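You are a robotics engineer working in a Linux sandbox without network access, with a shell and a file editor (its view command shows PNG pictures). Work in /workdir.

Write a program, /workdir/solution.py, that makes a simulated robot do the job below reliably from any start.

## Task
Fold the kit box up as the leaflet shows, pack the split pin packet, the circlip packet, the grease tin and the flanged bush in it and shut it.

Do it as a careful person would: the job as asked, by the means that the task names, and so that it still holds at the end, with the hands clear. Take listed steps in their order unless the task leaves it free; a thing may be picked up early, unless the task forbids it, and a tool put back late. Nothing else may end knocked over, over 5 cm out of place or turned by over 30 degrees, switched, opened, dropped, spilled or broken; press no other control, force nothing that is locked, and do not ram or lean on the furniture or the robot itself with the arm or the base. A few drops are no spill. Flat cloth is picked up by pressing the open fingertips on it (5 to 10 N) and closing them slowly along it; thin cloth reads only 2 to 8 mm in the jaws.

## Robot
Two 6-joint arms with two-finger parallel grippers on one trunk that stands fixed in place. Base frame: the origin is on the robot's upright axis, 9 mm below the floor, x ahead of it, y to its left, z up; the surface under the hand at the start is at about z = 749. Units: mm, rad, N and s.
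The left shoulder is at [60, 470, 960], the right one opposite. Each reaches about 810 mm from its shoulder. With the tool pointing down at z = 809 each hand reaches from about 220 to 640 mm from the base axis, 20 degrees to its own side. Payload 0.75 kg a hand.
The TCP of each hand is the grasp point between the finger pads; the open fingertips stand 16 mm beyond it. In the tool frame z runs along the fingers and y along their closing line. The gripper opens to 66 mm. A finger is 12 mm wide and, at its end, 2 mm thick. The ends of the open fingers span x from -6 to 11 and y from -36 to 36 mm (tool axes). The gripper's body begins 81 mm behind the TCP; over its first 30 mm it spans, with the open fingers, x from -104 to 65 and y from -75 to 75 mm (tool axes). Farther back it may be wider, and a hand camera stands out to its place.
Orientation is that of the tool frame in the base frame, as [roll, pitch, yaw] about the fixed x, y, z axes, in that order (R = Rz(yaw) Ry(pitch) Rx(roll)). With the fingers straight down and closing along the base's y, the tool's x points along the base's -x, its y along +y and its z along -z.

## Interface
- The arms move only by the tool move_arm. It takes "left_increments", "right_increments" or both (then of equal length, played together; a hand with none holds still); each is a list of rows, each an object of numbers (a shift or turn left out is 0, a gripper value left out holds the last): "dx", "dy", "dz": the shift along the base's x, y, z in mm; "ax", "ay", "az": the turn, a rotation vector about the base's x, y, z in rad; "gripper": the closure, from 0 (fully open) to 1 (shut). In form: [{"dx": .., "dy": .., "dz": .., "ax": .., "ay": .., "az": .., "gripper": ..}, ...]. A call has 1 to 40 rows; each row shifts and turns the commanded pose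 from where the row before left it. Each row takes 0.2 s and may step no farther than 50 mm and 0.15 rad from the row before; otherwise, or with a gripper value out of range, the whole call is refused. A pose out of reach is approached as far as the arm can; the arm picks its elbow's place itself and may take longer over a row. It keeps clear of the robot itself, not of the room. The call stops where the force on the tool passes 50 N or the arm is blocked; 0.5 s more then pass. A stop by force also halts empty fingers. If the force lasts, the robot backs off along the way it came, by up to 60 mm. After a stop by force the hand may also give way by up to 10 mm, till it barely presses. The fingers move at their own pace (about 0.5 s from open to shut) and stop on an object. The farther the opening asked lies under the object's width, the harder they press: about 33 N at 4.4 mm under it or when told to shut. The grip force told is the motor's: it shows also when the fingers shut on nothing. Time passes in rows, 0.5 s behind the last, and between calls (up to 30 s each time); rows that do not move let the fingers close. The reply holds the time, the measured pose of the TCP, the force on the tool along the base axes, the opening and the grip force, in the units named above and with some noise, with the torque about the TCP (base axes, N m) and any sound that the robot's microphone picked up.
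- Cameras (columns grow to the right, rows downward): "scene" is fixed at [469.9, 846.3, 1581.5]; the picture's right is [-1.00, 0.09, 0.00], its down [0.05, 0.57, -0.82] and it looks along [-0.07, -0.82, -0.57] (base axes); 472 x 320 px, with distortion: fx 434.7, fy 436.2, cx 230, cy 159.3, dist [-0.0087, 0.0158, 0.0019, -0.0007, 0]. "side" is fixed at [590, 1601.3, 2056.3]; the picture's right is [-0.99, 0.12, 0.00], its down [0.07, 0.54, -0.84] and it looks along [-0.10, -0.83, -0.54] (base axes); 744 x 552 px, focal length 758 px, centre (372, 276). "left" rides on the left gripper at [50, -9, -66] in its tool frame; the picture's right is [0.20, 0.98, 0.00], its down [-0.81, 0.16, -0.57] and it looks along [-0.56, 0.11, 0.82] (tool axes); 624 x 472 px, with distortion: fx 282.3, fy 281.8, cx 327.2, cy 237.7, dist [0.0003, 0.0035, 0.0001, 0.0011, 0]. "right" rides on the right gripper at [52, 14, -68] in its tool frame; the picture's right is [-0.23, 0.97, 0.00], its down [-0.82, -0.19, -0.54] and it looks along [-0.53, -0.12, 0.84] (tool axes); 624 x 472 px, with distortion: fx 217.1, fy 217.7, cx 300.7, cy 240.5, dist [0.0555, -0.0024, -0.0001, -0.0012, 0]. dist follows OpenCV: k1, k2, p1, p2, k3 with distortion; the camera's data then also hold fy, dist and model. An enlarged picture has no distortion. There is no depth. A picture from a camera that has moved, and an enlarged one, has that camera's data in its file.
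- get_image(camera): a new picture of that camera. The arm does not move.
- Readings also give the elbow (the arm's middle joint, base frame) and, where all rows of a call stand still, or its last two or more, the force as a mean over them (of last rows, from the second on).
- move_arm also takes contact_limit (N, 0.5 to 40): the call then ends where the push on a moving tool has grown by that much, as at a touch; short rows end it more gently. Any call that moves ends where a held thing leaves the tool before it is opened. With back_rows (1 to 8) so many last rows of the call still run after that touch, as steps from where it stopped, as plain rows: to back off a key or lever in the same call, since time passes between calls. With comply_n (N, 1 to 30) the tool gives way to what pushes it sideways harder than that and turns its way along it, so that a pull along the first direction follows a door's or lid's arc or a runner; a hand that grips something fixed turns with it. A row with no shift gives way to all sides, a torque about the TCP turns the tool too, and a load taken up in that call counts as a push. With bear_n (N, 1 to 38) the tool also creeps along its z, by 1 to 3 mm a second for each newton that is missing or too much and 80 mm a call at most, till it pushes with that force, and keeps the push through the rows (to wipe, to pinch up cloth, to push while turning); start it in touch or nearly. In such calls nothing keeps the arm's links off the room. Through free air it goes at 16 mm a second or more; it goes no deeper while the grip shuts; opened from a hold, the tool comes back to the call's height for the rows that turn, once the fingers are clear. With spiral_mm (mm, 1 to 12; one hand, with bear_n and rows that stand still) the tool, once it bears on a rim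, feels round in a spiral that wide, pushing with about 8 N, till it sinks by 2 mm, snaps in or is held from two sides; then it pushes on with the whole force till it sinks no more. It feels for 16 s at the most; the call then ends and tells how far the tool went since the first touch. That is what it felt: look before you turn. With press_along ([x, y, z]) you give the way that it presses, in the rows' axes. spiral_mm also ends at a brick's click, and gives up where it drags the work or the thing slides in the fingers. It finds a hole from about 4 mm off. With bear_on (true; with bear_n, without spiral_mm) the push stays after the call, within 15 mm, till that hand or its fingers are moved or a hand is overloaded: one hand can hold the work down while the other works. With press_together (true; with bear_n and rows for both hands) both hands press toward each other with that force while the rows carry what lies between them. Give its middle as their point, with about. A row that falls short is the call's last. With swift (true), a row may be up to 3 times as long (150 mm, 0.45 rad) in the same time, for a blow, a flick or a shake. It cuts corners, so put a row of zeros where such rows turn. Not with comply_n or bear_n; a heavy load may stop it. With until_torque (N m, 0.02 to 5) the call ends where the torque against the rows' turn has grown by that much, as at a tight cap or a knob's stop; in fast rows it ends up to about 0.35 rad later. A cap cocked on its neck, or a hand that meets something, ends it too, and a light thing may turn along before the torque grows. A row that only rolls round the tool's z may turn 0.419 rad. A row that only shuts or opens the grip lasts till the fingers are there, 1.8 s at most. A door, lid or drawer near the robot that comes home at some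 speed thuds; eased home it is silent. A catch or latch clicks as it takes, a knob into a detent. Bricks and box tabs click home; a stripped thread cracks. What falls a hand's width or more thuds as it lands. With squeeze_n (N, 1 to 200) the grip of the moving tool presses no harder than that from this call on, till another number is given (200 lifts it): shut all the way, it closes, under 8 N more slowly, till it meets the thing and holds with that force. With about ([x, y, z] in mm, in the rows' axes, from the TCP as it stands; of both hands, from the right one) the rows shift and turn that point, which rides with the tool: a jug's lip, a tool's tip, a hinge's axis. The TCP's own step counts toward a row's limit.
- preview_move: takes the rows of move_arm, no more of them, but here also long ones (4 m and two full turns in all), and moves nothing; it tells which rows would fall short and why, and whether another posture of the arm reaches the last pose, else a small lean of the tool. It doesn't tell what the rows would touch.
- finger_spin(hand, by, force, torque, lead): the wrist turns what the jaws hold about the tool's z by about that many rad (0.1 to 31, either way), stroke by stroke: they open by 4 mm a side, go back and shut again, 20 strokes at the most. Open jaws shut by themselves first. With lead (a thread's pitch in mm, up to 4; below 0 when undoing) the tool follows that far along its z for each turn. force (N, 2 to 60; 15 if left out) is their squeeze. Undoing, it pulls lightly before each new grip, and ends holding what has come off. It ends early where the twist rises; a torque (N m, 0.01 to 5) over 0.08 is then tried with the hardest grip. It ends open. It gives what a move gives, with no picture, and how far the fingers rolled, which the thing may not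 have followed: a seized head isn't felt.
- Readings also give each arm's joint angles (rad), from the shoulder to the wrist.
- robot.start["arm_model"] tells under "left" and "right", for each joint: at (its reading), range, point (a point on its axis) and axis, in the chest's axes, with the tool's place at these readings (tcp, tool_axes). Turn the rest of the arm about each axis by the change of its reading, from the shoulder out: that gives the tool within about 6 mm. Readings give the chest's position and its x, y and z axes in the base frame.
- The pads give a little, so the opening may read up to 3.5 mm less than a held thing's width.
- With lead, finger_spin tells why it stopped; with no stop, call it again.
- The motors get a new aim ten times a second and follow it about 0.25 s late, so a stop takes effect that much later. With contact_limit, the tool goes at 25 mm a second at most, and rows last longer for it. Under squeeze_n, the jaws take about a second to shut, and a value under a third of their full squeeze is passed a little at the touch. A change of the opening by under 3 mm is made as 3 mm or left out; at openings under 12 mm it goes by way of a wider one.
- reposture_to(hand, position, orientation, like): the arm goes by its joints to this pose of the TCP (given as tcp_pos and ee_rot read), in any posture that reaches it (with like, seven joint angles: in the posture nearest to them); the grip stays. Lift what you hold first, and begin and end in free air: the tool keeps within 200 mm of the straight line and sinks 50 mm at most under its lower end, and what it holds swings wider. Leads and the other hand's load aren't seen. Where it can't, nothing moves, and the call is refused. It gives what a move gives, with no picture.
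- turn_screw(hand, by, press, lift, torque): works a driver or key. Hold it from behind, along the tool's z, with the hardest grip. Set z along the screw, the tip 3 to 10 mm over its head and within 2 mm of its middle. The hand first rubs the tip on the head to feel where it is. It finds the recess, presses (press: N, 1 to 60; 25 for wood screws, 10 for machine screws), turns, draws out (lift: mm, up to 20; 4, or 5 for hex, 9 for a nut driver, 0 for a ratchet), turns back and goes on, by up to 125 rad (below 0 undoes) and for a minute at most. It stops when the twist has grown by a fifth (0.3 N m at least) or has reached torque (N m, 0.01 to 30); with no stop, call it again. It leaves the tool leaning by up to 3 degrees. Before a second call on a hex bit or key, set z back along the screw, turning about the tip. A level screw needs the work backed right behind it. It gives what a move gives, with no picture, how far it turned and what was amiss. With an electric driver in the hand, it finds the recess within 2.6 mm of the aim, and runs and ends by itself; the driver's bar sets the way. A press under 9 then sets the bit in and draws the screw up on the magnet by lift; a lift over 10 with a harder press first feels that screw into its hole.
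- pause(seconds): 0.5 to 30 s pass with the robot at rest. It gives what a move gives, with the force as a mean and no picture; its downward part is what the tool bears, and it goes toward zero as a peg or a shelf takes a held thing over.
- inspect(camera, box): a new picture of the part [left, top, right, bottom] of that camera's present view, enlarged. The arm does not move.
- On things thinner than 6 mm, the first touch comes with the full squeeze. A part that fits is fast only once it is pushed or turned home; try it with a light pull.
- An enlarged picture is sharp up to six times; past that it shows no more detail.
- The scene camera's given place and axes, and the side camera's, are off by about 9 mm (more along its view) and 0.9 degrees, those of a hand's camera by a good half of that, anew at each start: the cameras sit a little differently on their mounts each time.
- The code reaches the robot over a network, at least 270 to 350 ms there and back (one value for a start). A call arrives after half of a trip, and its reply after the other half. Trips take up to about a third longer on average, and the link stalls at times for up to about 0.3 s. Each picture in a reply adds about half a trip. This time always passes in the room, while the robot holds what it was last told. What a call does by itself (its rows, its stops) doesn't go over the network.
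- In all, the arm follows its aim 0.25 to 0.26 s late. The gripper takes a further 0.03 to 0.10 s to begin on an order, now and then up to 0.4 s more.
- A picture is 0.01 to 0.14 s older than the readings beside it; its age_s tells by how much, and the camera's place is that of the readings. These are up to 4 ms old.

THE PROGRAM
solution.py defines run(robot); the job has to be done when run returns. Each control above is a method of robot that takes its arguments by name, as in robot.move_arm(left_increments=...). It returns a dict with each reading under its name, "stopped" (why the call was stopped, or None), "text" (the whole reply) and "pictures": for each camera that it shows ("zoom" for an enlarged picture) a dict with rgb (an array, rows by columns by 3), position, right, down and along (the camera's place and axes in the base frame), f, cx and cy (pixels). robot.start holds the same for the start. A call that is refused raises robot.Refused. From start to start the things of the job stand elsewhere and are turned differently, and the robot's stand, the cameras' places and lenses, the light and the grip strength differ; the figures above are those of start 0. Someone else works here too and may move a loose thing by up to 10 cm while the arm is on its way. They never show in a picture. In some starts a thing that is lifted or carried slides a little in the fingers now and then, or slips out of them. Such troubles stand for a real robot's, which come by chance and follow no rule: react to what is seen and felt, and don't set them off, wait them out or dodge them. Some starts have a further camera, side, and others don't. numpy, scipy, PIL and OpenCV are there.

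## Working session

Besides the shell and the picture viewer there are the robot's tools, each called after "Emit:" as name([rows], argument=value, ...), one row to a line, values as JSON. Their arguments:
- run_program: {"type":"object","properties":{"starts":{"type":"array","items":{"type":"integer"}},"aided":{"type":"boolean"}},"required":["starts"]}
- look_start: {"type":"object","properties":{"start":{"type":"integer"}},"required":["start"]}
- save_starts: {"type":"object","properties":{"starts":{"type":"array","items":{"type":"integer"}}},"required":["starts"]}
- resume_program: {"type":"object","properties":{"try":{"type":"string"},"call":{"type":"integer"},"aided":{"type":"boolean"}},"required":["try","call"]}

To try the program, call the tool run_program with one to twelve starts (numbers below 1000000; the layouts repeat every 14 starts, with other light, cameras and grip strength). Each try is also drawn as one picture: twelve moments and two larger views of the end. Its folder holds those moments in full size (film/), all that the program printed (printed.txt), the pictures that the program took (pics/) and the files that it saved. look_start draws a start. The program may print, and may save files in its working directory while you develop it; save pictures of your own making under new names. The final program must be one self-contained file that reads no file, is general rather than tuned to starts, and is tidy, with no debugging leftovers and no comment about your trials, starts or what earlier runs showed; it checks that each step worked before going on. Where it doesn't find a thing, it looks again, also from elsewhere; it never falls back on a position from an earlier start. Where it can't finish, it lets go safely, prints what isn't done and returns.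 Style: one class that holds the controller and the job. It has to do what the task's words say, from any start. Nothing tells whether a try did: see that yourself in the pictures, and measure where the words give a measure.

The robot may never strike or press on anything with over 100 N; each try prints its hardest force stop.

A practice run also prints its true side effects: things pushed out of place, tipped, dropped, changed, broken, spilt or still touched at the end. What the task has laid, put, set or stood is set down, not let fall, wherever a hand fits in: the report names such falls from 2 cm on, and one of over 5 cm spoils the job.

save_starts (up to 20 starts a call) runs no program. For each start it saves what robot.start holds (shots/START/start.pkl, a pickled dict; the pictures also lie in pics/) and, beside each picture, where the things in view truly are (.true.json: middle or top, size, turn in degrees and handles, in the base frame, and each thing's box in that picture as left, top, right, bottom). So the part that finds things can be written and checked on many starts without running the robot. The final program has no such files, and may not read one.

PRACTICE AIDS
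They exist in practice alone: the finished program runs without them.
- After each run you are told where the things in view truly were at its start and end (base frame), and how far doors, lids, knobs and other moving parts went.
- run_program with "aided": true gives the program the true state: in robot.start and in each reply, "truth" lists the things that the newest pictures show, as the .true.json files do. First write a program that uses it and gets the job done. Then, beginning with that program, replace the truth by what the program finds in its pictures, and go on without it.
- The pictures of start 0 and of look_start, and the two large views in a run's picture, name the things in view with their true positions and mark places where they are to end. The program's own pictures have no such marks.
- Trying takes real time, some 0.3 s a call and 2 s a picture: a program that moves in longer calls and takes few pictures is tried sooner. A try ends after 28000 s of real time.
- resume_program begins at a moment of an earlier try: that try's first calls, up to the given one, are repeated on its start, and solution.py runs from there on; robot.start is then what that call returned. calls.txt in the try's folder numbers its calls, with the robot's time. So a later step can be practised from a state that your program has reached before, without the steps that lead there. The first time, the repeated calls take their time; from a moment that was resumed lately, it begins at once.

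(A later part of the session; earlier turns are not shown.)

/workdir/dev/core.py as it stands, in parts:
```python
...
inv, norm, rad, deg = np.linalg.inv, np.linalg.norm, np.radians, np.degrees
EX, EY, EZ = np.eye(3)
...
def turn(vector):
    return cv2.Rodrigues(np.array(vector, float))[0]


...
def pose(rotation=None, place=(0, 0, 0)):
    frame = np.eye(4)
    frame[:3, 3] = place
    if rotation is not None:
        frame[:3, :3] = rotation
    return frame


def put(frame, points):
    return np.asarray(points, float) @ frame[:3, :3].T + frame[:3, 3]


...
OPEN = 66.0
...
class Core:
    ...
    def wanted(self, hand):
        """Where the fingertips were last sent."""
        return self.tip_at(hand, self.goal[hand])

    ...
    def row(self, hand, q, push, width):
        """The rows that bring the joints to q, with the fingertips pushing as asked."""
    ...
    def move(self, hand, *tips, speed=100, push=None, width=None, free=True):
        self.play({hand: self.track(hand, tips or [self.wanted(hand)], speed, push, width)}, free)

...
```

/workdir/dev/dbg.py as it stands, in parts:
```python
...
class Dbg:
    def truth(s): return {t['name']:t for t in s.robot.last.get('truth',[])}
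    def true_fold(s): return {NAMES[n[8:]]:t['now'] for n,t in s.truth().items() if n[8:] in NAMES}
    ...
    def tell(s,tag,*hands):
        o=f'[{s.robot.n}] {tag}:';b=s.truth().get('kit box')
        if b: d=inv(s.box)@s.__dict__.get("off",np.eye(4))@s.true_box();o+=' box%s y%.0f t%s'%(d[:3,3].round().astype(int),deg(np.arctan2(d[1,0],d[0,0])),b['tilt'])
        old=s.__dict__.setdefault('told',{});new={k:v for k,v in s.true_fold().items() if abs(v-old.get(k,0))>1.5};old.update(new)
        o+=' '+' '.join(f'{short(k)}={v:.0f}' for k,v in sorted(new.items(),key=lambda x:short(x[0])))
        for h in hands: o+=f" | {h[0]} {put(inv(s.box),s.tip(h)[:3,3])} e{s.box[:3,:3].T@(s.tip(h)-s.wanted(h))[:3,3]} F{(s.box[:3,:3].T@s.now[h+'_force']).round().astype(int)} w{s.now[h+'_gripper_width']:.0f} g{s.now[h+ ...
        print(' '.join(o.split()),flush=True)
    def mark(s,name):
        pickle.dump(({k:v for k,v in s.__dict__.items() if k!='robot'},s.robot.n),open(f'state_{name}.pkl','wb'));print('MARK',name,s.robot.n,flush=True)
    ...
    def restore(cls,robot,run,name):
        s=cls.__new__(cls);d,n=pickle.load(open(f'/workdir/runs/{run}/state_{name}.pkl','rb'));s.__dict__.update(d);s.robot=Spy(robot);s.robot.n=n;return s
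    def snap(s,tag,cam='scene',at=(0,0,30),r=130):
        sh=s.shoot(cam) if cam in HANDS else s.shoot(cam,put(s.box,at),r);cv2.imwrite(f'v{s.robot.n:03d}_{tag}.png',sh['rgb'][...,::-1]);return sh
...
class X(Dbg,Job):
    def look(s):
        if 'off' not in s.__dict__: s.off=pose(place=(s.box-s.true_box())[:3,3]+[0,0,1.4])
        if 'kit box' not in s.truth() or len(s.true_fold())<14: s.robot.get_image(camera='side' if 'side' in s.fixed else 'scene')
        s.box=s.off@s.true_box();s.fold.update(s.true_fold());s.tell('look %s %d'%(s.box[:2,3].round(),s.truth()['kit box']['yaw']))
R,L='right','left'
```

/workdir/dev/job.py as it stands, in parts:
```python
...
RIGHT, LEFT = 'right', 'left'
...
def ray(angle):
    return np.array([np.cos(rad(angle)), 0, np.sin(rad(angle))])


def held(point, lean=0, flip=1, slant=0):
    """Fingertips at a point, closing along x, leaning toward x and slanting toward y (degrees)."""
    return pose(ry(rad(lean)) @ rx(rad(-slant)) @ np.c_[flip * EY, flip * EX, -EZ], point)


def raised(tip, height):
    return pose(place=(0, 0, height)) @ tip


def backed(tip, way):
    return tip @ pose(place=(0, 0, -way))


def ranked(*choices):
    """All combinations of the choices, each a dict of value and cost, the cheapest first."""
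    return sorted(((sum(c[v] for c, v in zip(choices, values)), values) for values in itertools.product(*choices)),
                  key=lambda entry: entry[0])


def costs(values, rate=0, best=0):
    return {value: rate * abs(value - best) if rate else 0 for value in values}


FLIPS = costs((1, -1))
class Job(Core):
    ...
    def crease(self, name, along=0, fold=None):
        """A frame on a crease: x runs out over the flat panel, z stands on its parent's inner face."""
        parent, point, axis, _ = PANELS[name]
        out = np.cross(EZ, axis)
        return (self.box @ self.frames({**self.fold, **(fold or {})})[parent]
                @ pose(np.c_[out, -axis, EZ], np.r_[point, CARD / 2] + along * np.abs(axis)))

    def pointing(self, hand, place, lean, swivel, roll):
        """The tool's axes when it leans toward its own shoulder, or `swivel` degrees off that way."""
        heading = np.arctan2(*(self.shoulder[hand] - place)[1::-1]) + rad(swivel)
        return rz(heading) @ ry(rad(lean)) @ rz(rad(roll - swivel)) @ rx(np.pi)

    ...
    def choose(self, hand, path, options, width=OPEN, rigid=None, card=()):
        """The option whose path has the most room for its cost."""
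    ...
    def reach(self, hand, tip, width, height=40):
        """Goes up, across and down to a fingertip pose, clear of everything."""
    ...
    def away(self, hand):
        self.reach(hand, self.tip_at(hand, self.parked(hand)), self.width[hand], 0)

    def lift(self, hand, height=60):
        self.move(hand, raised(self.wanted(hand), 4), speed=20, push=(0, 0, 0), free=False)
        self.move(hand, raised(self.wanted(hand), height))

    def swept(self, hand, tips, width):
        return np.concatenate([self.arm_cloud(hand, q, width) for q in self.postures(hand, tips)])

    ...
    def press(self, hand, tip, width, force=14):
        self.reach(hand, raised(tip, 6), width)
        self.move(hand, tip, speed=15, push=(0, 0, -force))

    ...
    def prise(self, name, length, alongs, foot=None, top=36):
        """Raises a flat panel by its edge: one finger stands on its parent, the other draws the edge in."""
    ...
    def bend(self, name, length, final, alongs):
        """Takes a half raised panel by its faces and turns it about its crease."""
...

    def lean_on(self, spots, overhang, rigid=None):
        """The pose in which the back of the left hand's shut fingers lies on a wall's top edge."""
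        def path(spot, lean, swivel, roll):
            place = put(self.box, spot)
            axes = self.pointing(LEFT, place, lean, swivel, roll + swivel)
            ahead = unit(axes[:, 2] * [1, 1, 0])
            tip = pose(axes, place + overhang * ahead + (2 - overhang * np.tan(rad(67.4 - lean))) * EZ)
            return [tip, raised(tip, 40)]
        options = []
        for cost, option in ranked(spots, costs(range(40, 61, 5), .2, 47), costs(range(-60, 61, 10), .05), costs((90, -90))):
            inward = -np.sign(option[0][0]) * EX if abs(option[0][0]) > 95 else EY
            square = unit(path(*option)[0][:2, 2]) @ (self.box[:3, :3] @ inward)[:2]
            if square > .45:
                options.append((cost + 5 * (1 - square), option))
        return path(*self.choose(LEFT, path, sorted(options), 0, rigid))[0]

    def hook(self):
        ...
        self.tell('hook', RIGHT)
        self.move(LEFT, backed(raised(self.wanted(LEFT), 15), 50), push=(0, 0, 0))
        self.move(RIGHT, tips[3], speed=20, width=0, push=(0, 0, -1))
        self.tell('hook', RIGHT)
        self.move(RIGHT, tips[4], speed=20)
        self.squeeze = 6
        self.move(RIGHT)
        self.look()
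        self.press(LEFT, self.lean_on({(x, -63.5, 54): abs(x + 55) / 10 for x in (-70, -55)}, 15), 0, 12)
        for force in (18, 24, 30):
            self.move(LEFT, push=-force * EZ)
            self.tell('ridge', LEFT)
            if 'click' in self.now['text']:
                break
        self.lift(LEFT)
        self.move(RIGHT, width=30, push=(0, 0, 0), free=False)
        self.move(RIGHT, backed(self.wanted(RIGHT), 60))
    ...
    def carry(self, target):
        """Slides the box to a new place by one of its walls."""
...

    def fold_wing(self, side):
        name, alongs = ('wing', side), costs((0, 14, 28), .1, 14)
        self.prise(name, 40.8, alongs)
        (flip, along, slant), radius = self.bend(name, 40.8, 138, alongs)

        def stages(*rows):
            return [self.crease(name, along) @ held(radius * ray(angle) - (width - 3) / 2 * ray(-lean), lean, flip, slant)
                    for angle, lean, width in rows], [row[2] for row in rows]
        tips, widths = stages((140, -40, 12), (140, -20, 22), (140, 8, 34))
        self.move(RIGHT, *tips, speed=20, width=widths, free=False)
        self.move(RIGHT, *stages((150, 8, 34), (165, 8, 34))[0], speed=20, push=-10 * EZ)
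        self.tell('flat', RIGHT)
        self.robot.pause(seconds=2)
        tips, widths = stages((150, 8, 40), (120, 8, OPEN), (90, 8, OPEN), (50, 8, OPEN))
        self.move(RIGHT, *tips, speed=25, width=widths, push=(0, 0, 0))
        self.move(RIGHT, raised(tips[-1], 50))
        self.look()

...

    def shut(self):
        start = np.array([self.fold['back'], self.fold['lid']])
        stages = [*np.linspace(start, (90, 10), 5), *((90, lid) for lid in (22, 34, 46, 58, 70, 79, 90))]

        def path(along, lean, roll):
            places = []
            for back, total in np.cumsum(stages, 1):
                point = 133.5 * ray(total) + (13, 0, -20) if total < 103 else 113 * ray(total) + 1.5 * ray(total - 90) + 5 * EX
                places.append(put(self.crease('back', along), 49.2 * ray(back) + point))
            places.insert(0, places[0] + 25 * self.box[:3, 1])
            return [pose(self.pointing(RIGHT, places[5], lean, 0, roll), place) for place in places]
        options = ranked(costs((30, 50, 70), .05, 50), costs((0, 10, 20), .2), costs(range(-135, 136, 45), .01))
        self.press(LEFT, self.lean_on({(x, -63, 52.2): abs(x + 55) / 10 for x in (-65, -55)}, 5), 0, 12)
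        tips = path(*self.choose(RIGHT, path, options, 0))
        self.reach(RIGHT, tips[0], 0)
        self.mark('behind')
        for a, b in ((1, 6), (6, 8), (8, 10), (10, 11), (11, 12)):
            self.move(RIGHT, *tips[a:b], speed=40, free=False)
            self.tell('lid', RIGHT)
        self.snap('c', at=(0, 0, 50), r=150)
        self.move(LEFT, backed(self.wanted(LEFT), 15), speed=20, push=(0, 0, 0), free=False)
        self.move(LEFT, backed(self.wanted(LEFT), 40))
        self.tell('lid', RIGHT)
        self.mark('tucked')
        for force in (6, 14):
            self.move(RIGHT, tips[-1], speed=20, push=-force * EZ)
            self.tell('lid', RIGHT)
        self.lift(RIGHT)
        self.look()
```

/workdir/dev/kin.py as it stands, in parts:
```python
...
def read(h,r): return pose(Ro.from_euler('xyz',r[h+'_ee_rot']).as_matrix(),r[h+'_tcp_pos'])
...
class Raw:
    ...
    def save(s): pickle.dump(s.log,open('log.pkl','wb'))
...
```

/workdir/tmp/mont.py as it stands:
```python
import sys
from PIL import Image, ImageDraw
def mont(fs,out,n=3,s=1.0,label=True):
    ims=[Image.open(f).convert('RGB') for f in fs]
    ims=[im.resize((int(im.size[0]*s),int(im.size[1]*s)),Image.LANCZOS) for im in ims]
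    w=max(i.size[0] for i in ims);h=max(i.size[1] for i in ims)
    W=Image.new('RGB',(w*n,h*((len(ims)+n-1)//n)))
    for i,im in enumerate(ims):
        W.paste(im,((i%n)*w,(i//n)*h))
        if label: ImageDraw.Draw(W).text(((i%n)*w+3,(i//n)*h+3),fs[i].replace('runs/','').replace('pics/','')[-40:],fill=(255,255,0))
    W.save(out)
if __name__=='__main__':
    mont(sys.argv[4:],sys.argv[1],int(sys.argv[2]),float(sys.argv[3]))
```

Emit:
resume_program(try="065_start2", call=354, aided=true)

```text
start 2: the program ran to its end; ended at 946 s after 46 calls; force stops 1, the hardest at 65 N; side effects: kit box lid is still touched; kit box roll is still touched; kit box flap is still touched; picture: runs/066_start2/film.png
truly, at the start (base frame, mm): kit box middle [290.0, -85.0, 749.0], turned -145.0 degrees; split pin packet middle [535.0, 150.0, 761.0], turned 52.0 degrees; kit box inside top [291.0, -86.0, 751.0], turned -145.0 degrees; circlip packet middle [494.0, 91.0, 761.0], turned -48.0 degrees; grease tin middle [477.0, 223.0, 760.0], turned 92.0 degrees; flanged bush middle [405.0, 114.0, 760.0], turned 146.0 degrees; kit box back wall middle [345.0, -164.0, 749.0], turned to -0.0 degrees (shut 90.0, open 0.0); kit box left side middle [393.0, -12.0, 749.0], turned to 0.0 degrees (shut 90.0, open 0.0); kit box left back ear middle [448.0, -91.0, 749.0], turned to 0.0 degrees (shut 90.0, open 0.0); kit box front wall middle [234.0, -6.0, 749.0], turned to -0.0 degrees (shut 90.0, open 0.0); kit box left front ear middle [337.0, 67.0, 749.0], turned to -0.0 degrees (shut 90.0, open 0.0); kit box wall top middle [218.0, 17.0, 749.0], turned to -0.0 degrees (shut 90.0, open 0.0); kit box lid middle [397.0, -238.0, 749.0], turned to -0.0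 degrees (shut 90.0, open 0.0); kit box right side middle [186.0, -157.0, 749.0], turned to 0.0 degrees (shut 90.0, open 0.0); kit box right back ear middle [242.0, -236.0, 749.0], turned to 0.0 degrees (shut 90.0, open 0.0); kit box left lid wing middle [494.0, -174.0, 749.0], turned to 0.0 degrees (shut 90.0, open 0.0)
truly, at the end (base frame, mm): kit box middle [327.0, -131.0, 749.0], turned -138.0 degrees; split pin packet middle [535.0, 150.0, 761.0], turned 52.0 degrees; kit box inside top [329.0, -132.0, 751.0], turned -138.0 degrees; circlip packet middle [494.0, 91.0, 761.0], turned -48.0 degrees; grease tin middle [477.0, 223.0, 760.0], turned 92.0 degrees; flanged bush middle [405.0, 114.0, 760.0], turned 146.0 degrees; kit box left front ear middle [336.0, -31.0, 774.0], turned to 89.7 degrees (shut 90.0, open 0.0); kit box right lid wing middle [261.0, -199.0, 811.0], turned to 96.0 degrees (shut 90.0, open 0.0); kit box wall top middle [281.0, -80.0, 798.0], turned to 88.3 degrees (shut 90.0, open 0.0); kit box front wall middle [279.0, -77.0, 774.0], turned to 89.4 degrees (shut 90.0, open 0.0); kit box lid flap middle [288.0, -87.0, 841.0], turned to 67.5 degrees (shut 90.0, open 0.0); kit box inner wall middle [284.0, -83.0, 774.0], turned to 90.9 degrees (shut 90.0, open 0.0); kit box lid middle [338.0, -143.0, 826.0], turned to 70.3 degrees (shut 90.0, open 0.0); kit box left lid wing middle [401.0, -72.0, 811.0], turned to 98.7 degrees (shut 90.0, open 0.0); kit box left side middle [403.0, -62.0, 774.0], turned to 89.1 degrees (shut 90.0, open 0.0); kit box right side middle [252.0, -199.0, 774.0], turned to 89.1 degrees (shut 90.0, open 0.0)
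truly, parts that move: kit box back wall turns from 90 (shut) to 0 (open) degrees: -0 at the start, -0 to 73.7 on the way, 29.2 at the end; kit box left side turns from 90 (shut) to 0 (open) degrees: 0 at the start, 0 to 90.8 on the way, 89.1 at the end; kit box left back ear turns from 90 (shut) to 0 (open) degrees: 0 at the start, 0 to 88.8 on the way, 88.8 at the end; kit box front wall turns from 90 (shut) to 0 (open) degrees: -0 at the start, -0 to 89.8 on the way, 89.4 at the end; kit box left front ear turns from 90 (shut) to 0 (open) degrees: -0 at the start, -0 to 90.2 on the way, 89.7 at the end; kit box wall top turns from 90 (shut) to 0 (open) degrees: -0 at the start, -0 to 88.3 on the way, 88.3 at the end; kit box lid turns from 90 (shut) to 0 (open) degrees: -0 at the start, -0.5 to 70.4 on the way, 70.3 at the end; kit box right side turns from 90 (shut) to 0 (open) degrees: 0 at the start, 0 to 90.2 on the way, 89.1 at the end
  choose r (-1, 0, 0)  18
[360] down: box[0 0 0] y-0 t0 | r [ -0.8 266.2 1. ] e[-0.8 1. -0.8] F[ 0 0 14] w66 g0
[362] caught: box[0 0 0] y-0 t0 | r [ -1. 265.8 1.1] e[-1. 0.6 -0.8] F[-2 1 26] w59 g9
[363] prised: box[ 0 -1 0] y-0 t0 flap=22 | r [ 1.1 263.7 9.1] e[ 1.1 0.7 -1.3] F[-5 10 19] w57 g9
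[364] prised: box[ 0 -1 0] y-0 t0 flap=52 | r [ 1.7 257.5 18. ] e[ 1.7 0.6 -1.1] F[-3 10 27] w53 g7
[370] look [ 332. -130.] -138: box[0 0 0] y-0 t0 flap=24
  choose r (-1, 0, 0, 10)  18
[375] pinched: box[0 0 0] y1 t0 flap=78 | r [ -1.2 260.3 28.9] e[-1.2 2. 1.2] F[-4 3 0] w2 g32
[376] bent: box[-1 1 0] y1 t0 flap=137 | r [ -2.5 234.9 20. ] e[-2.5 0.3 0.8] F[5 0 4] w2 g32
MARK flap 377
[378] back: box[-1 -1 1] y-0 t0 Ls=89 back=25 flap=74 lid=25 | r [ -0.4 185.6 148.3] e[-0.4 0. -4.1] F[-1 0 -5] w2 g32
[379] back: box[0 0 2] y-0 t1 Lbe=88 back=74 flap=57 lid=21 | r [ -1.5 52.1 195.4] e[-1.5 3.9 -1.2] F[ 4 3 -1] w2 g32
[384] look [ 332. -130.] -138: box[0 0 0] y-0 t0 Lbe=82 back=29 flap=76 lid=9
MARK open 386
  choose l ((-55, -63, 52.2), 55, 20, 90) wrist 18
  choose r (70, 0, -90)  18
MARK behind 395
[396] lid: box[-1 -1 0] y-0 t0 Lbe=89 lid=21 | r [ 70.4 65. 163. ] e[0.4 3.7 0.9] F[-3 1 0] w0 g23
[397] lid: box[-1 -1 0] y-0 t0 Rs=89 lid=31 | r [ 71. 19.9 145.7] e[1. 5.4 0.4] F[0 1 2] w0 g23
[398] lid: box[-1 -1 0] y-0 t0 lid=56 | r [ 70.8 -14.3 111.9] e[0.8 4.3 0.1] F[-1 0 2] w0 g23
[399] lid: box[-1 -1 0] y-0 t0 flap=67 inner=95 lid=70 top=84 | r [ 70.7 -16.8 98.4] e[ 0.7 12.4 7.7] F[10 7 24] w0 g23
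ERROR RuntimeError('a move fell short (stopped in row 4 (right hand): the force on the tool passed its limit at 65 N (the readings are from after the stop); the commanded pose is now the measured one)') [('run', 10), ('shut', 471), ('move', 309), ('play', 43), ('play', 265)]
```

```bash
cd /workdir && ls runs/066_start2/film | tail -4; python3 tmp/mont.py tmp/m.png 2 1 runs/066_start2/v*.png $(ls runs/066_start2/film/* | tail -2); python3 -c "
from PIL import Image;im=Image.open('/workdir/tmp/m.png');print(im.size);im.thumbnail((1200,1200));im.save('/workdir/tmp/m.png')"
```

```text
08_886s.png
09_937s.png
10_937s.png
11_946s.png
(1280, 800)
```

View /workdir/tmp/m.png

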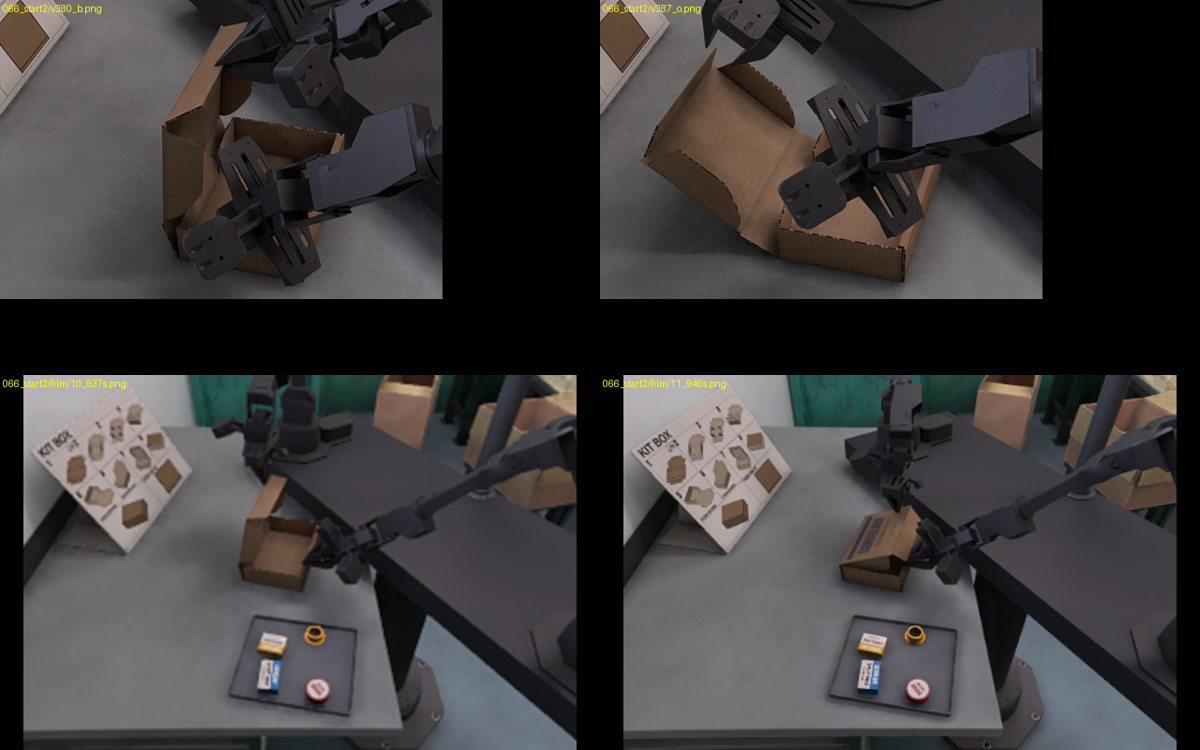

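```bash
cd /workdir
python3 - <<'E'
s=open('dev/job.py').read()
i=s.index("    def fold_wing(");j=s.index("    def shut(")
s=s[:i]+'''    def fold_tuck(self, name, length, alongs):
        self.prise(name, length, alongs)
        self.flatten(name, *self.bend(name, length, 138, alongs))

    def flatten(self, name, way, radius):
        flip, along, slant = way

        def stages(*rows):
            return [self.crease(name, along) @ held(radius * ray(angle) - (width - 3) / 2 * ray(-lean), lean, flip, slant)
                    for angle, lean, width in rows], [row[2] for row in rows]
        tips, widths = stages((140, -40, 12), (140, -20, 22), (140, 8, 34))
        self.move(RIGHT, *tips, speed=20, width=widths, free=False)
        self.move(RIGHT, *stages((150, 8, 34), (165, 8, 34))[0], speed=20, push=-10 * EZ)
        self.tell('flat', RIGHT)
        self.robot.pause(seconds=2)
        tips, widths = stages((150, 8, 40), (120, 8, OPEN), (90, 8, OPEN), (50, 8, OPEN))
        self.move(RIGHT, *tips, speed=25, width=widths, push=(0, 0, 0))
        self.move(RIGHT, raised(tips[-1], 50))
        self.look()

    def raise_back(self):
        start = self.fold['flap']

        def path(flip, along, slant):
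            return [self.crease('flap', along, {'back': back, 'lid': 0}) @ held(22 * ray(flap), 90 - flap, flip, slant)
                    for back, flap in np.linspace((self.fold['back'], start), (88, start - 22), 7)]
        tips = path(*self.choose(RIGHT, path, ranked(FLIPS, costs((0, 25, 50), .03), costs(range(-30, 31, 10), .1)), 20))
        self.squeeze = 30
        self.reach(RIGHT, tips[0], 36)
        self.move(RIGHT, width=0, free=False)
        self.move(RIGHT, *tips[1:], speed=45, free=False)
        self.tell('back', RIGHT)
        self.robot.pause(seconds=2)
        self.move(RIGHT, *tips[-2:2:-1], speed=50, free=False)
        self.move(RIGHT, width=30, free=False)
        self.move(RIGHT, backed(self.wanted(RIGHT), 45))
        self.look()

'''+s[j:]
s=s.replace("""        self.press(LEFT, self.lean_on({(x, -63, 52.2): abs(x + 55) / 10 for x in (-65, -55)}, 5), 0, 12)
        tips = path(*self.choose(RIGHT, path, options, 0))
        self.reach(RIGHT, tips[0], 0)
""","""        guide = self.lean_on({(x, -63, 52.2): abs(x + 55) / 10 for x in (-65, -55)}, 5, self.things)
        tips = path(*self.choose(RIGHT, path, options, 0, self.swept(LEFT, [guide], 0)))
        self.reach(RIGHT, tips[0], 0)
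        self.press(LEFT, guide, 0, 12)
""")
s=s.replace("costs(range(40, 61, 5), .2, 47)","costs(range(40, 61, 5), .2, 43)")
open('dev/job.py','w').write(s)
E
cat > solution.py <<'E'
import sys;sys.path[:0]=['/workdir/dev']
from dbg import *
@guarded
def run(robot):
    s=X.restore(robot,'066_start2','flap')
    s.flatten('flap',(-1,0,0),26.8)
    s.raise_back()
    s.lift(L)
    s.away(L)
    s.mark('open')
    s.snap('o', at=(0, 50, 80), r=200)
    s.shut()
    s.robot.pause(seconds=10)
    s.snap('z', at=(0, 0, 50), r=150)
    s.tell('end')
E
```

```text
(no output)
```

Emit:
resume_program(try="066_start2", call=377, aided=true)

```text
start 2: the program ran to its end; ended at 960 s after 30 calls; force stops 1, the hardest at 55 N; side effects: kit box lid is still touched; kit box roll is still touched; kit box flap is still touched; picture: runs/067_start2/film.png
truly, at the start (base frame, mm): kit box middle [290.0, -85.0, 749.0], turned -145.0 degrees; split pin packet middle [535.0, 150.0, 761.0], turned 52.0 degrees; kit box inside top [291.0, -86.0, 751.0], turned -145.0 degrees; circlip packet middle [494.0, 91.0, 761.0], turned -48.0 degrees; grease tin middle [477.0, 223.0, 760.0], turned 92.0 degrees; flanged bush middle [405.0, 114.0, 760.0], turned 146.0 degrees; kit box back wall middle [345.0, -164.0, 749.0], turned to -0.0 degrees (shut 90.0, open 0.0); kit box left side middle [393.0, -12.0, 749.0], turned to 0.0 degrees (shut 90.0, open 0.0); kit box left back ear middle [448.0, -91.0, 749.0], turned to 0.0 degrees (shut 90.0, open 0.0); kit box front wall middle [234.0, -6.0, 749.0], turned to -0.0 degrees (shut 90.0, open 0.0); kit box left front ear middle [337.0, 67.0, 749.0], turned to -0.0 degrees (shut 90.0, open 0.0); kit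 box wall top middle [218.0, 17.0, 749.0], turned to -0.0 degrees (shut 90.0, open 0.0); kit box lid middle [397.0, -238.0, 749.0], turned to -0.0 degrees (shut 90.0, open 0.0); kit box right side middle [186.0, -157.0, 749.0], turned to 0.0 degrees (shut 90.0, open 0.0); kit box right back ear middle [242.0, -236.0, 749.0], turned to 0.0 degrees (shut 90.0, open 0.0); kit box left lid wing middle [494.0, -174.0, 749.0], turned to 0.0 degrees (shut 90.0, open 0.0)
truly, at the end (base frame, mm): kit box middle [330.0, -122.0, 749.0], turned -143.0 degrees; split pin packet middle [535.0, 150.0, 761.0], turned 52.0 degrees; kit box inside top [331.0, -123.0, 751.0], turned -143.0 degrees; circlip packet middle [494.0, 91.0, 761.0], turned -48.0 degrees; grease tin middle [477.0, 223.0, 760.0], turned 92.0 degrees; flanged bush middle [405.0, 114.0, 760.0], turned 146.0 degrees; kit box left front ear middle [346.0, -23.0, 774.0], turned to 89.7 degrees (shut 90.0, open 0.0); kit box wall top middle [289.0, -67.0, 798.0], turned to 91.2 degrees (shut 90.0, open 0.0); kit box lid middle [345.0, -141.0, 837.0], turned to 61.8 degrees (shut 90.0, open 0.0); kit box lid flap middle [302.0, -85.0, 864.0], turned to 70.1 degrees (shut 90.0, open 0.0); kit box right lid wing middle [261.0, -188.0, 824.0], turned to 95.9 degrees (shut 90.0, open 0.0); kit box inner wall middle [291.0, -70.0, 774.0], turned to 88.0 degrees (shut 90.0, open 0.0); kit box front wall middle [287.0, -64.0, 774.0], turned to 89.4 degrees (shut 90.0, open 0.0); kit box left lid wing middle [412.0, -73.0, 824.0], turned to 98.7 degrees (shut 90.0, open 0.0); kit box left side middle [411.0, -60.0, 774.0], turned to 89.3 degrees (shut 90.0, open 0.0); kit box right side middle [249.0, -183.0, 774.0], turned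 to 89.3 degrees (shut 90.0, open 0.0)
truly, parts that move: kit box back wall turns from 90 (shut) to 0 (open) degrees: -0 at the start, -0 to 68.6 on the way, 30 at the end; kit box left side turns from 90 (shut) to 0 (open) degrees: 0 at the start, 0 to 90.8 on the way, 89.3 at the end; kit box left back ear turns from 90 (shut) to 0 (open) degrees: 0 at the start, 0 to 90 on the way, 90 at the end; kit box front wall turns from 90 (shut) to 0 (open) degrees: -0 at the start, -0 to 89.7 on the way, 89.4 at the end; kit box left front ear turns from 90 (shut) to 0 (open) degrees: -0 at the start, -0 to 89.9 on the way, 89.7 at the end; kit box wall top turns from 90 (shut) to 0 (open) degrees: -0 at the start, -0 to 91.2 on the way, 91.2 at the end; kit box lid turns from 90 (shut) to 0 (open) degrees: -0 at the start, -0 to 62.1 on the way, 61.8 at the end; kit box right side turns from 90 (shut) to 0 (open) degrees: 0 at the start, 0 to 89.3 on the way, 89.3 at the end
[379] flat: box[-1 -1 0] y-0 t0 flap=172 | r [ 0.4 214.3 8. ] e[ 0.4 1.4 -2.6] F[-2 1 8] w34 g0
[383] look [ 332. -129.] -138: box[0 0 0] y-0 t0 flap=99
  choose r (-1, 50, 0)  18
[387] back: box[0 0 2] y-0 t1 Lbe=88 Ls=89 Rbe=88 back=68 flap=70 lid=26 | r [ 48.1 59.4 187.8] e[-1.9 2.7 -2.1] F[ 3 3 -2] w2 g32
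[392] look [ 332. -129.] -138: box[0 0 0] y-0 t0 Lbe=83 Rbe=83 back=30 flap=84 lid=12
MARK open 396
  choose l ((-55, -63, 52.2), 45, -30, 90)  18
  choose r (50, 0, -45)  18
MARK behind 402
[403] lid: box[-1 -4 0] y-0 t0 Lbe=88 lid=30 | r [ 50.3 63.9 163.4] e[0.3 2.6 1.3] F[-2 2 0] w0 g25
[404] lid: box[-1 -4 0] y-0 t0 Lbe=90 | r [ 50.5 18.1 145. ] e[ 0.5 3.6 -0.3] F[0 1 3] w0 g25
[405] lid: box[-1 -4 0] y-0 t0 Rs=89 flap=78 inner=97 lid=57 top=82 | r [ 50. -6.6 117.4] e[-0. 11.9 5.5] F[ 7 6 16] w0 g24
[406] lid: box[-5 -4 0] y-3 t0 flap=71 inner=90 lid=62 top=89 | r [ 44.6 -8.8 113.9] e[-5.4 20.4 23.2] F[19 13 44] w0 g25
ERROR RuntimeError('a move fell short (stopped in row 3 (right hand): the force on the tool passed its limit at 55 N (the readings are from after the stop); the commanded pose is now the measured one)') [('run', 12), ('shut', 474), ('move', 309), ('play', 43), ('play', 265)]
```

```bash
cd /workdir
python3 - <<'E'
s=open('dev/job.py').read()
i=s.index("    def raise_back(");j=s.index("        self.squeeze = 30",i)
s=s[:i]+'''    def raise_back(self):
        def path(flip, along, slant):
            angle = self.fold['wing', 1]
            return [self.crease(('wing', 1), along, {'back': back}) @ held(22 * ray(angle), 90 - angle, flip, slant)
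                    for back in np.linspace(self.fold['back'], 89, 7)]
        tips = path(*self.choose(RIGHT, path, ranked(FLIPS, costs((0, 20), .03), costs(range(0, 41, 10), .1, 30)), 20))
'''+s[j:]
s=s.replace("def lean_on(self, spots, overhang, rigid=None):","def lean_on(self, spots, overhang, skew, rigid=None):").replace("if square > .45:","if square > np.cos(rad(skew)):")
s=s.replace("for x in (-70, -55)}, 15)","for x in (-70, -55)}, 15, 50)").replace("for x in (-65, -55)}, 5, self.things)","for x in (-65, -55)}, 5, 20, self.things)")
s=s.replace("""        self.reach(RIGHT, tips[0], 36)
        self.move(RIGHT, width=0, free=False)
        self.move(RIGHT, *tips[1:], speed=45""","""        self.reach(RIGHT, tips[0], 30)
        self.move(RIGHT, width=0, free=False)
        self.move(RIGHT, *tips[1:], speed=45""")
open('dev/job.py','w').write(s)
s=open('dev/dbg.py').read()
s=s.replace("if 'kit box' not in s.truth() or len(s.true_fold())<14: s.robot.get_image(camera='side' if 'side' in s.fixed else 'scene')\n","""for c in (*s.fixed,'right','left'):
            s.fold.update(s.true_fold());seen|=set(s.true_fold())
            if 'kit box' in s.truth() and len(seen)==14: break
            s.robot.get_image(camera=c)
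""").replace("    def look(s):\n","    def look(s):\n        seen=set()\n")
open('dev/dbg.py','w').write(s)
E
```

```text
(no output)
```

Emit:
resume_program(try="066_start2", call=377, aided=true)

```text
start 2: the program ran to its end; ended at 1001 s after 55 calls; force stops 0; side effects: none; picture: runs/068_start2/film.png
truly, at the start (base frame, mm): kit box middle [290.0, -85.0, 749.0], turned -145.0 degrees; split pin packet middle [535.0, 150.0, 761.0], turned 52.0 degrees; kit box inside top [291.0, -86.0, 751.0], turned -145.0 degrees; circlip packet middle [494.0, 91.0, 761.0], turned -48.0 degrees; grease tin middle [477.0, 223.0, 760.0], turned 92.0 degrees; flanged bush middle [405.0, 114.0, 760.0], turned 146.0 degrees; kit box back wall middle [345.0, -164.0, 749.0], turned to -0.0 degrees (shut 90.0, open 0.0); kit box left side middle [393.0, -12.0, 749.0], turned to 0.0 degrees (shut 90.0, open 0.0); kit box left back ear middle [448.0, -91.0, 749.0], turned to 0.0 degrees (shut 90.0, open 0.0); kit box front wall middle [234.0, -6.0, 749.0], turned to -0.0 degrees (shut 90.0, open 0.0); kit box left front ear middle [337.0, 67.0, 749.0], turned to -0.0 degrees (shut 90.0, open 0.0); kit box wall top middle [218.0, 17.0, 749.0], turned to -0.0 degrees (shut 90.0, open 0.0); kit box lid middle [397.0, -238.0, 749.0], turned to -0.0 degrees (shut 90.0, open 0.0); kit box right side middle [186.0, -157.0, 749.0], turned to 0.0 degrees (shut 90.0, open 0.0); kit box right back ear middle [242.0, -236.0, 749.0], turned to 0.0 degrees (shut 90.0, open 0.0); kit box left lid wing middle [494.0, -174.0, 749.0], turned to 0.0 degrees (shut 90.0, open 0.0)
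truly, at the end (base frame, mm): kit box middle [319.0, -119.0, 749.0], turned -142.0 degrees; split pin packet middle [535.0, 150.0, 761.0], turned 52.0 degrees; kit box inside top [320.0, -120.0, 751.0], turned -142.0 degrees; circlip packet middle [494.0, 91.0, 761.0], turned -48.0 degrees; grease tin middle [477.0, 223.0, 760.0], turned 92.0 degrees; flanged bush middle [405.0, 114.0, 760.0], turned 146.0 degrees; kit box wall top middle [276.0, -65.0, 799.0], turned to 80.0 degrees (shut 90.0, open 0.0); kit box left front ear middle [333.0, -20.0, 774.0], turned to 89.6 degrees (shut 90.0, open 0.0); kit box front wall middle [274.0, -62.0, 774.0], turned to 89.5 degrees (shut 90.0, open 0.0); kit box inner wall middle [278.0, -68.0, 775.0], turned to 99.0 degrees (shut 90.0, open 0.0); kit box right side middle [239.0, -182.0, 774.0], turned to 88.7 degrees (shut 90.0, open 0.0); kit box left side middle [399.0, -55.0, 774.0], turned to 88.7 degrees (shut 90.0, open 0.0); kit box right back ear middle [306.0, -223.0, 774.0], turned to 79.1 degrees (shut 90.0, open 0.0); kit box back wall middle [378.0, -194.0, 753.0], turned to 8.6 degrees (shut 90.0, open 0.0); kit box left back ear middle [423.0, -129.0, 774.0], turned to 80.5 degrees (shut 90.0, open 0.0); kit box right lid wing middle [349.0, -313.0, 808.0], turned to 88.9 degrees (shut 90.0, open 0.0)
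truly, parts that move: kit box back wall turns from 90 (shut) to 0 (open) degrees: -0 at the start, -0 to 12.1 on the way, 8.6 at the end; kit box left side turns from 90 (shut) to 0 (open) degrees: 0 at the start, 0 to 90.8 on the way, 88.7 at the end; kit box left back ear turns from 90 (shut) to 0 (open) degrees: 0 at the start, 0 to 83.1 on the way, 80.5 at the end; kit box front wall turns from 90 (shut) to 0 (open) degrees: -0 at the start, -0 to 90 on the way, 89.5 at the end; kit box left front ear turns from 90 (shut) to 0 (open) degrees: -0 at the start, -0 to 90.4 on the way, 89.6 at the end; kit box wall top turns from 90 (shut) to 0 (open) degrees: -0 at the start, -0 to 80 on the way, 80 at the end; kit box lid turns from 90 (shut) to 0 (open) degrees: -0 at the start, -0.1 to 58.3 on the way, 26.1 at the end; kit box right side turns from 90 (shut) to 0 (open) degrees: 0 at the start, 0 to 88.7 on the way, 88.7 at the end
[379] flat: box[-1 -1 0] y-0 t0 flap=172 | r [ 0.4 214.7 8.1] e[ 0.4 1.7 -2.5] F[-3 1 7] w33 g0
[386] look [ 332. -129.] -138: box[0 0 0] y-0 t0 flap=99
  choose r (-1, 0, 30)  18
[391] back: box[ -4 -19 13] y-10 t7 Lbe=83 Ls=89 Rbe=82 Rs=88 Rw=86 lid=58 | r [ 98. 56.3 115.1] e[ 3.3 4.6 -2.3] F[6 3 0] w2 g32
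[399] look [ 329. -123.] -142: box[0 0 0] y0 t0 Lbe=80 Rbe=79 Rw=89 back=12 lid=26
MARK open 403
  choose l ((-55, -63, 52.2), 55, 20, 90)  18
  choose r (70, 0, -90)  18
MARK behind 414
[415] lid: box[ 1 -1 0] y0 t0 back=8 | r [ 69.9 62.4 162. ] e[-0.1 1.1 -0.2] F[3 1 0] w0 g25
[416] lid: box[ 1 -1 0] y0 t0 | r [ 69.4 15.7 144.8] e[-0.6 1.2 -0.4] F[3 0 0] w0 g24
[417] lid: box[ 1 -1 0] y0 t0 | r [ 69.9 -16.7 111.9] e[-0.1 1.9 0.1] F[-1 1 1] w0 g25
[418] lid: box[ 1 -1 0] y0 t0 | r [ 69.7 -27.5 90.5] e[-0.3 1.6 -0.2] F[-1 0 2] w0 g25
[419] lid: box[ 1 -1 0] y0 t0 | r [ 69.5 -32. 74. ] e[-0.5 2.1 0.3] F[-1 -1 2] w0 g25
[422] lid: box[ 0 -8 0] y0 t0 | r [ 69.5 -32. 74. ] e[-0.5 2.1 0.3] F[0 0 1] w0 g25
MARK tucked 422
[423] lid: box[ 0 -8 0] y0 t0 | r [ 73.3 -33.4 48.8] e[ 3.3 3.1 -3.4] F[-1 0 2] w0 g24
[424] lid: box[ 0 -8 0] y0 t0 | r [ 76.5 -32.3 44.1] e[ 6.5 4.2 -8.1] F[0 0 0] w0 g24
[430] look [ 324. -117.] -142: box[0 0 0] y0 t0
[432] end: box[0 0 0] y0 t0
```

```bash
cd /workdir
python3 - <<'E'
s=open('dev/job.py').read()
i=s.index("    def raise_back(");j=s.index("        self.squeeze = 30",i)
s=s[:i]+'''    def raise_back(self):
        start = self.fold['flap']

        def path(flip, along, slant):
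            return [self.crease('flap', along, {'back': back}) @ held(22 * ray(flap), 90 - flap, flip, slant)
                    for back, flap in np.linspace((self.fold['back'], start), (56, start - 6), 7)]
        tips = path(*self.choose(RIGHT, path, ranked(FLIPS, costs((0, 25, 50), .03), costs(range(-30, 31, 10), .1)), 20))
'''+s[j:]
open('dev/job.py','w').write(s)
s=open('solution.py').read()
s=s.replace("    s.raise_back()","    s.mark('tucks')\n    s.raise_back()")
open('solution.py','w').write(s)
E
```

```text
(no output)
```

Emit:
resume_program(try="066_start2", call=377, aided=true)

```text
start 2: the program ran to its end; ended at 1000 s after 56 calls; force stops 0; side effects: none; picture: runs/069_start2/film.png
truly, at the start (base frame, mm): kit box middle [290.0, -85.0, 749.0], turned -145.0 degrees; split pin packet middle [535.0, 150.0, 761.0], turned 52.0 degrees; kit box inside top [291.0, -86.0, 751.0], turned -145.0 degrees; circlip packet middle [494.0, 91.0, 761.0], turned -48.0 degrees; grease tin middle [477.0, 223.0, 760.0], turned 92.0 degrees; flanged bush middle [405.0, 114.0, 760.0], turned 146.0 degrees; kit box back wall middle [345.0, -164.0, 749.0], turned to -0.0 degrees (shut 90.0, open 0.0); kit box left side middle [393.0, -12.0, 749.0], turned to 0.0 degrees (shut 90.0, open 0.0); kit box left back ear middle [448.0, -91.0, 749.0], turned to 0.0 degrees (shut 90.0, open 0.0); kit box front wall middle [234.0, -6.0, 749.0], turned to -0.0 degrees (shut 90.0, open 0.0); kit box left front ear middle [337.0, 67.0, 749.0], turned to -0.0 degrees (shut 90.0, open 0.0); kit box wall top middle [218.0, 17.0, 749.0], turned to -0.0 degrees (shut 90.0, open 0.0); kit box lid middle [397.0, -238.0, 749.0], turned to -0.0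 degrees (shut 90.0, open 0.0); kit box right side middle [186.0, -157.0, 749.0], turned to 0.0 degrees (shut 90.0, open 0.0); kit box right back ear middle [242.0, -236.0, 749.0], turned to 0.0 degrees (shut 90.0, open 0.0); kit box left lid wing middle [494.0, -174.0, 749.0], turned to 0.0 degrees (shut 90.0, open 0.0)
truly, at the end (base frame, mm): kit box middle [321.0, -125.0, 749.0], turned -138.0 degrees; split pin packet middle [535.0, 150.0, 761.0], turned 52.0 degrees; kit box inside top [322.0, -126.0, 751.0], turned -138.0 degrees; circlip packet middle [494.0, 91.0, 761.0], turned -48.0 degrees; grease tin middle [477.0, 223.0, 760.0], turned 92.0 degrees; flanged bush middle [405.0, 114.0, 760.0], turned 146.0 degrees; kit box left front ear middle [330.0, -26.0, 774.0], turned to 89.6 degrees (shut 90.0, open 0.0); kit box wall top middle [275.0, -74.0, 799.0], turned to 80.1 degrees (shut 90.0, open 0.0); kit box front wall middle [273.0, -72.0, 774.0], turned to 89.5 degrees (shut 90.0, open 0.0); kit box inner wall middle [278.0, -77.0, 775.0], turned to 99.0 degrees (shut 90.0, open 0.0); kit box right side middle [245.0, -193.0, 774.0], turned to 88.8 degrees (shut 90.0, open 0.0); kit box left side middle [397.0, -57.0, 774.0], turned to 88.8 degrees (shut 90.0, open 0.0); kit box right back ear middle [315.0, -230.0, 774.0], turned to 79.1 degrees (shut 90.0, open 0.0); kit box back wall middle [385.0, -196.0, 754.0], turned to 10.8 degrees (shut 90.0, open 0.0); kit box left back ear middle [426.0, -129.0, 774.0], turned to 80.5 degrees (shut 90.0, open 0.0); kit box right lid wing middle [366.0, -317.0, 808.0], turned to 95.9 degrees (shut 90.0, open 0.0)
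truly, parts that move: kit box back wall turns from 90 (shut) to 0 (open) degrees: -0 at the start, -0 to 37.3 on the way, 10.8 at the end; kit box left side turns from 90 (shut) to 0 (open) degrees: 0 at the start, 0 to 90.8 on the way, 88.8 at the end; kit box left back ear turns from 90 (shut) to 0 (open) degrees: 0 at the start, 0 to 84.1 on the way, 80.5 at the end; kit box front wall turns from 90 (shut) to 0 (open) degrees: -0 at the start, -0 to 90.3 on the way, 89.5 at the end; kit box left front ear turns from 90 (shut) to 0 (open) degrees: -0 at the start, -0 to 90.7 on the way, 89.6 at the end; kit box wall top turns from 90 (shut) to 0 (open) degrees: -0 at the start, -0 to 80.1 on the way, 80.1 at the end; kit box lid turns from 90 (shut) to 0 (open) degrees: -0 at the start, -0 to 26.7 on the way, 10.5 at the end; kit box right side turns from 90 (shut) to 0 (open) degrees: 0 at the start, 0 to 88.8 on the way, 88.8 at the end
[379] flat: box[-1 -1 0] y-0 t0 flap=172 | r [ -0.1 214.9 8.1] e[-0.1 1.9 -2.5] F[-3 1 7] w33 g0
[386] look [ 332. -129.] -138: box[0 0 0] y-0 t0 flap=99
MARK tucks 386
  choose r (-1, 0, 0)  18
[391] back: box[0 0 1] y-0 t0 Lbe=84 Ls=89 back=37 flap=84 lid=27 | r [ -1.1 153.5 161.4] e[-1.1 -1.4 -3. ] F[ 4 0 -2] w2 g32
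[399] look [ 333. -129.] -138: box[0 0 0] y-0 t0 Lbe=80 back=13 flap=91 lid=10
MARK open 405
  choose l ((-55, -63, 52.2), 55, 20, 90) wrist 18
  choose r (70, 0, -90)  18
MARK behind 415
[416] lid: box[ 1 -1 0] y-0 t0 Rs=89 back=10 | r [ 73.4 62.1 162.3] e[3.4 0.8 0.2] F[ 0 0 -1] w0 g25
[417] lid: box[ 1 -1 0] y-0 t0 | r [ 72.1 15.5 145.4] e[2.1 0.9 0.2] F[0 0 0] w0 g25
[418] lid: box[ 1 -1 0] y-0 t0 | r [ 71.9 -17.4 112.5] e[1.9 1.1 0.7] F[0 0 1] w0 g26
[419] lid: box[ 1 -1 0] y-0 t0 | r [ 71.7 -27.8 91.3] e[1.7 1.4 0.5] F[ 1 -1 1] w0 g25
[420] lid: box[ 1 -1 0] y-0 t0 | r [ 71.3 -32.4 74.5] e[1.3 1.7 0.8] F[-1 0 1] w0 g25
[423] lid: box[ 1 -9 0] y-0 t0 | r [ 71.2 -32.5 74.5] e[1.2 1.6 0.7] F[-1 0 2] w0 g25
MARK tucked 423
[424] lid: box[ 1 -9 0] y-0 t0 | r [ 74.7 -34.6 49.7] e[ 4.7 1.9 -2.5] F[-2 0 2] w0 g25
[425] lid: box[ 1 -9 0] y-0 t0 | r [ 78.1 -33.6 45. ] e[ 8.1 2.9 -7.2] F[-1 0 1] w0 g26
[431] look [ 326. -123.] -138: box[0 0 0] y-0 t0
[433] end: box[0 0 0] y-0 t0
```

```bash
cd /workdir && python3 - <<'E'
s=open('dev/job.py').read()
i=s.index("    def raise_back(")
s=s[:i]+'''    def raise_back(self):
        flap = self.fold['flap']

        def path(total, flip, along, slant):
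            return [self.crease('flap', along, {'back': back, 'lid': lid}) @ held(22 * ray(flap), 90 - flap, flip, slant)
                    for back, lid in np.linspace((self.fold['back'], self.fold['lid']), (total - 20, 20), 7)]
        options = ranked(costs((90, 80, 70), .4, 90), FLIPS, costs((25, 50, 70), .03), costs(range(-30, 31, 15), .1))
        tips = path(*self.choose(RIGHT, path, options, 20))
        self.squeeze = 30
        self.reach(RIGHT, tips[0], 30)
        self.move(RIGHT, width=0, free=False)
        self.move(RIGHT, *tips[1:], speed=45, free=False)
        self.tell('back', RIGHT)
        self.robot.pause(seconds=2)
        self.move(RIGHT, *tips[-2:2:-1], speed=50, free=False)
        self.move(RIGHT, width=30, free=False)
        self.move(RIGHT, backed(self.wanted(RIGHT), 45))
        self.look()

    def shut(self):
        start = np.array([self.fold['back'], self.fold['lid']])
        stages = [*np.linspace(start, (80, 22), 5), (88, 27), *((89, lid) for lid in (36, 47, 58, 69, 79, 91))]

        def path(along, rake, lean, roll):
            tips, hinge = [], self.crease('back', along)
            for back, total in np.cumsum(stages, 1):
                tilt, normal = np.interp(total, (45, 100), (rake, 0)), ray(total - 90)
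                point = 133.5 * ray(total) + 15 * ray(-tilt) - 25 * ray(90 - tilt)
                point += max(1.5 + 5 * normal[0] - point @ normal, 0) * normal
                tips.append(pose(turn(rad(tilt) * hinge[:3, 1]) @ self.pointing(RIGHT, hinge[:3, 3], lean, 0, roll),
                                 put(hinge, 49.2 * ray(back) + point)))
            return [pose(place=25 * hinge[:3, 0]) @ tips[0], *tips]
        options = ranked(costs((30, 50, 70), .05, 50), costs((30, 20), .4, 30), costs((0, 10, 20), .2), costs(range(-135, 136, 45), .01))
        guide = self.lean_on({(x, -63, 52.2): abs(x + 55) / 10 for x in (-65, -55)}, 5, 20, self.things)
        tips = path(*self.choose(RIGHT, path, options, 0, self.swept(LEFT, [guide], 0)))
        self.reach(RIGHT, tips[0], 0)
        self.press(LEFT, guide, 0, 12)
        self.tell('guide', LEFT)
        self.mark('behind')
        for a, b in ((1, 6), (6, 8), (8, 10), (10, 11), (11, 12)):
            self.move(RIGHT, *tips[a:b], speed=40, free=False)
            self.tell('lid', RIGHT)
        self.snap('c', at=(0, 0, 50), r=150)
        self.move(LEFT, push=(0, 0, 0), free=False)
        self.move(LEFT, backed(raised(self.wanted(LEFT), 8), 6), backed(raised(self.wanted(LEFT), 15), 40), speed=30)
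        self.tell('lid', RIGHT)
        self.mark('tucked')
        for force in (6, 14):
            self.move(RIGHT, tips[-1], speed=20, push=-force * EZ)
            self.tell('lid', RIGHT)
        self.lift(RIGHT)
        self.look()
'''
open('dev/job.py','w').write(s)
E
cat > solution.py <<'E'
import sys;sys.path[:0]=['/workdir/dev']
from dbg import *
@guarded
def run(robot):
    s=X.restore(robot,'069_start2','tucks')
    s.raise_back()
    s.lift(L)
    s.away(L)
    s.mark('open')
    s.snap('o', at=(0, 50, 80), r=200)
    s.shut()
    s.robot.pause(seconds=10)
    s.snap('z', at=(0, 0, 50), r=150)
    s.tell('end')
E
```

```text
(no output)
```

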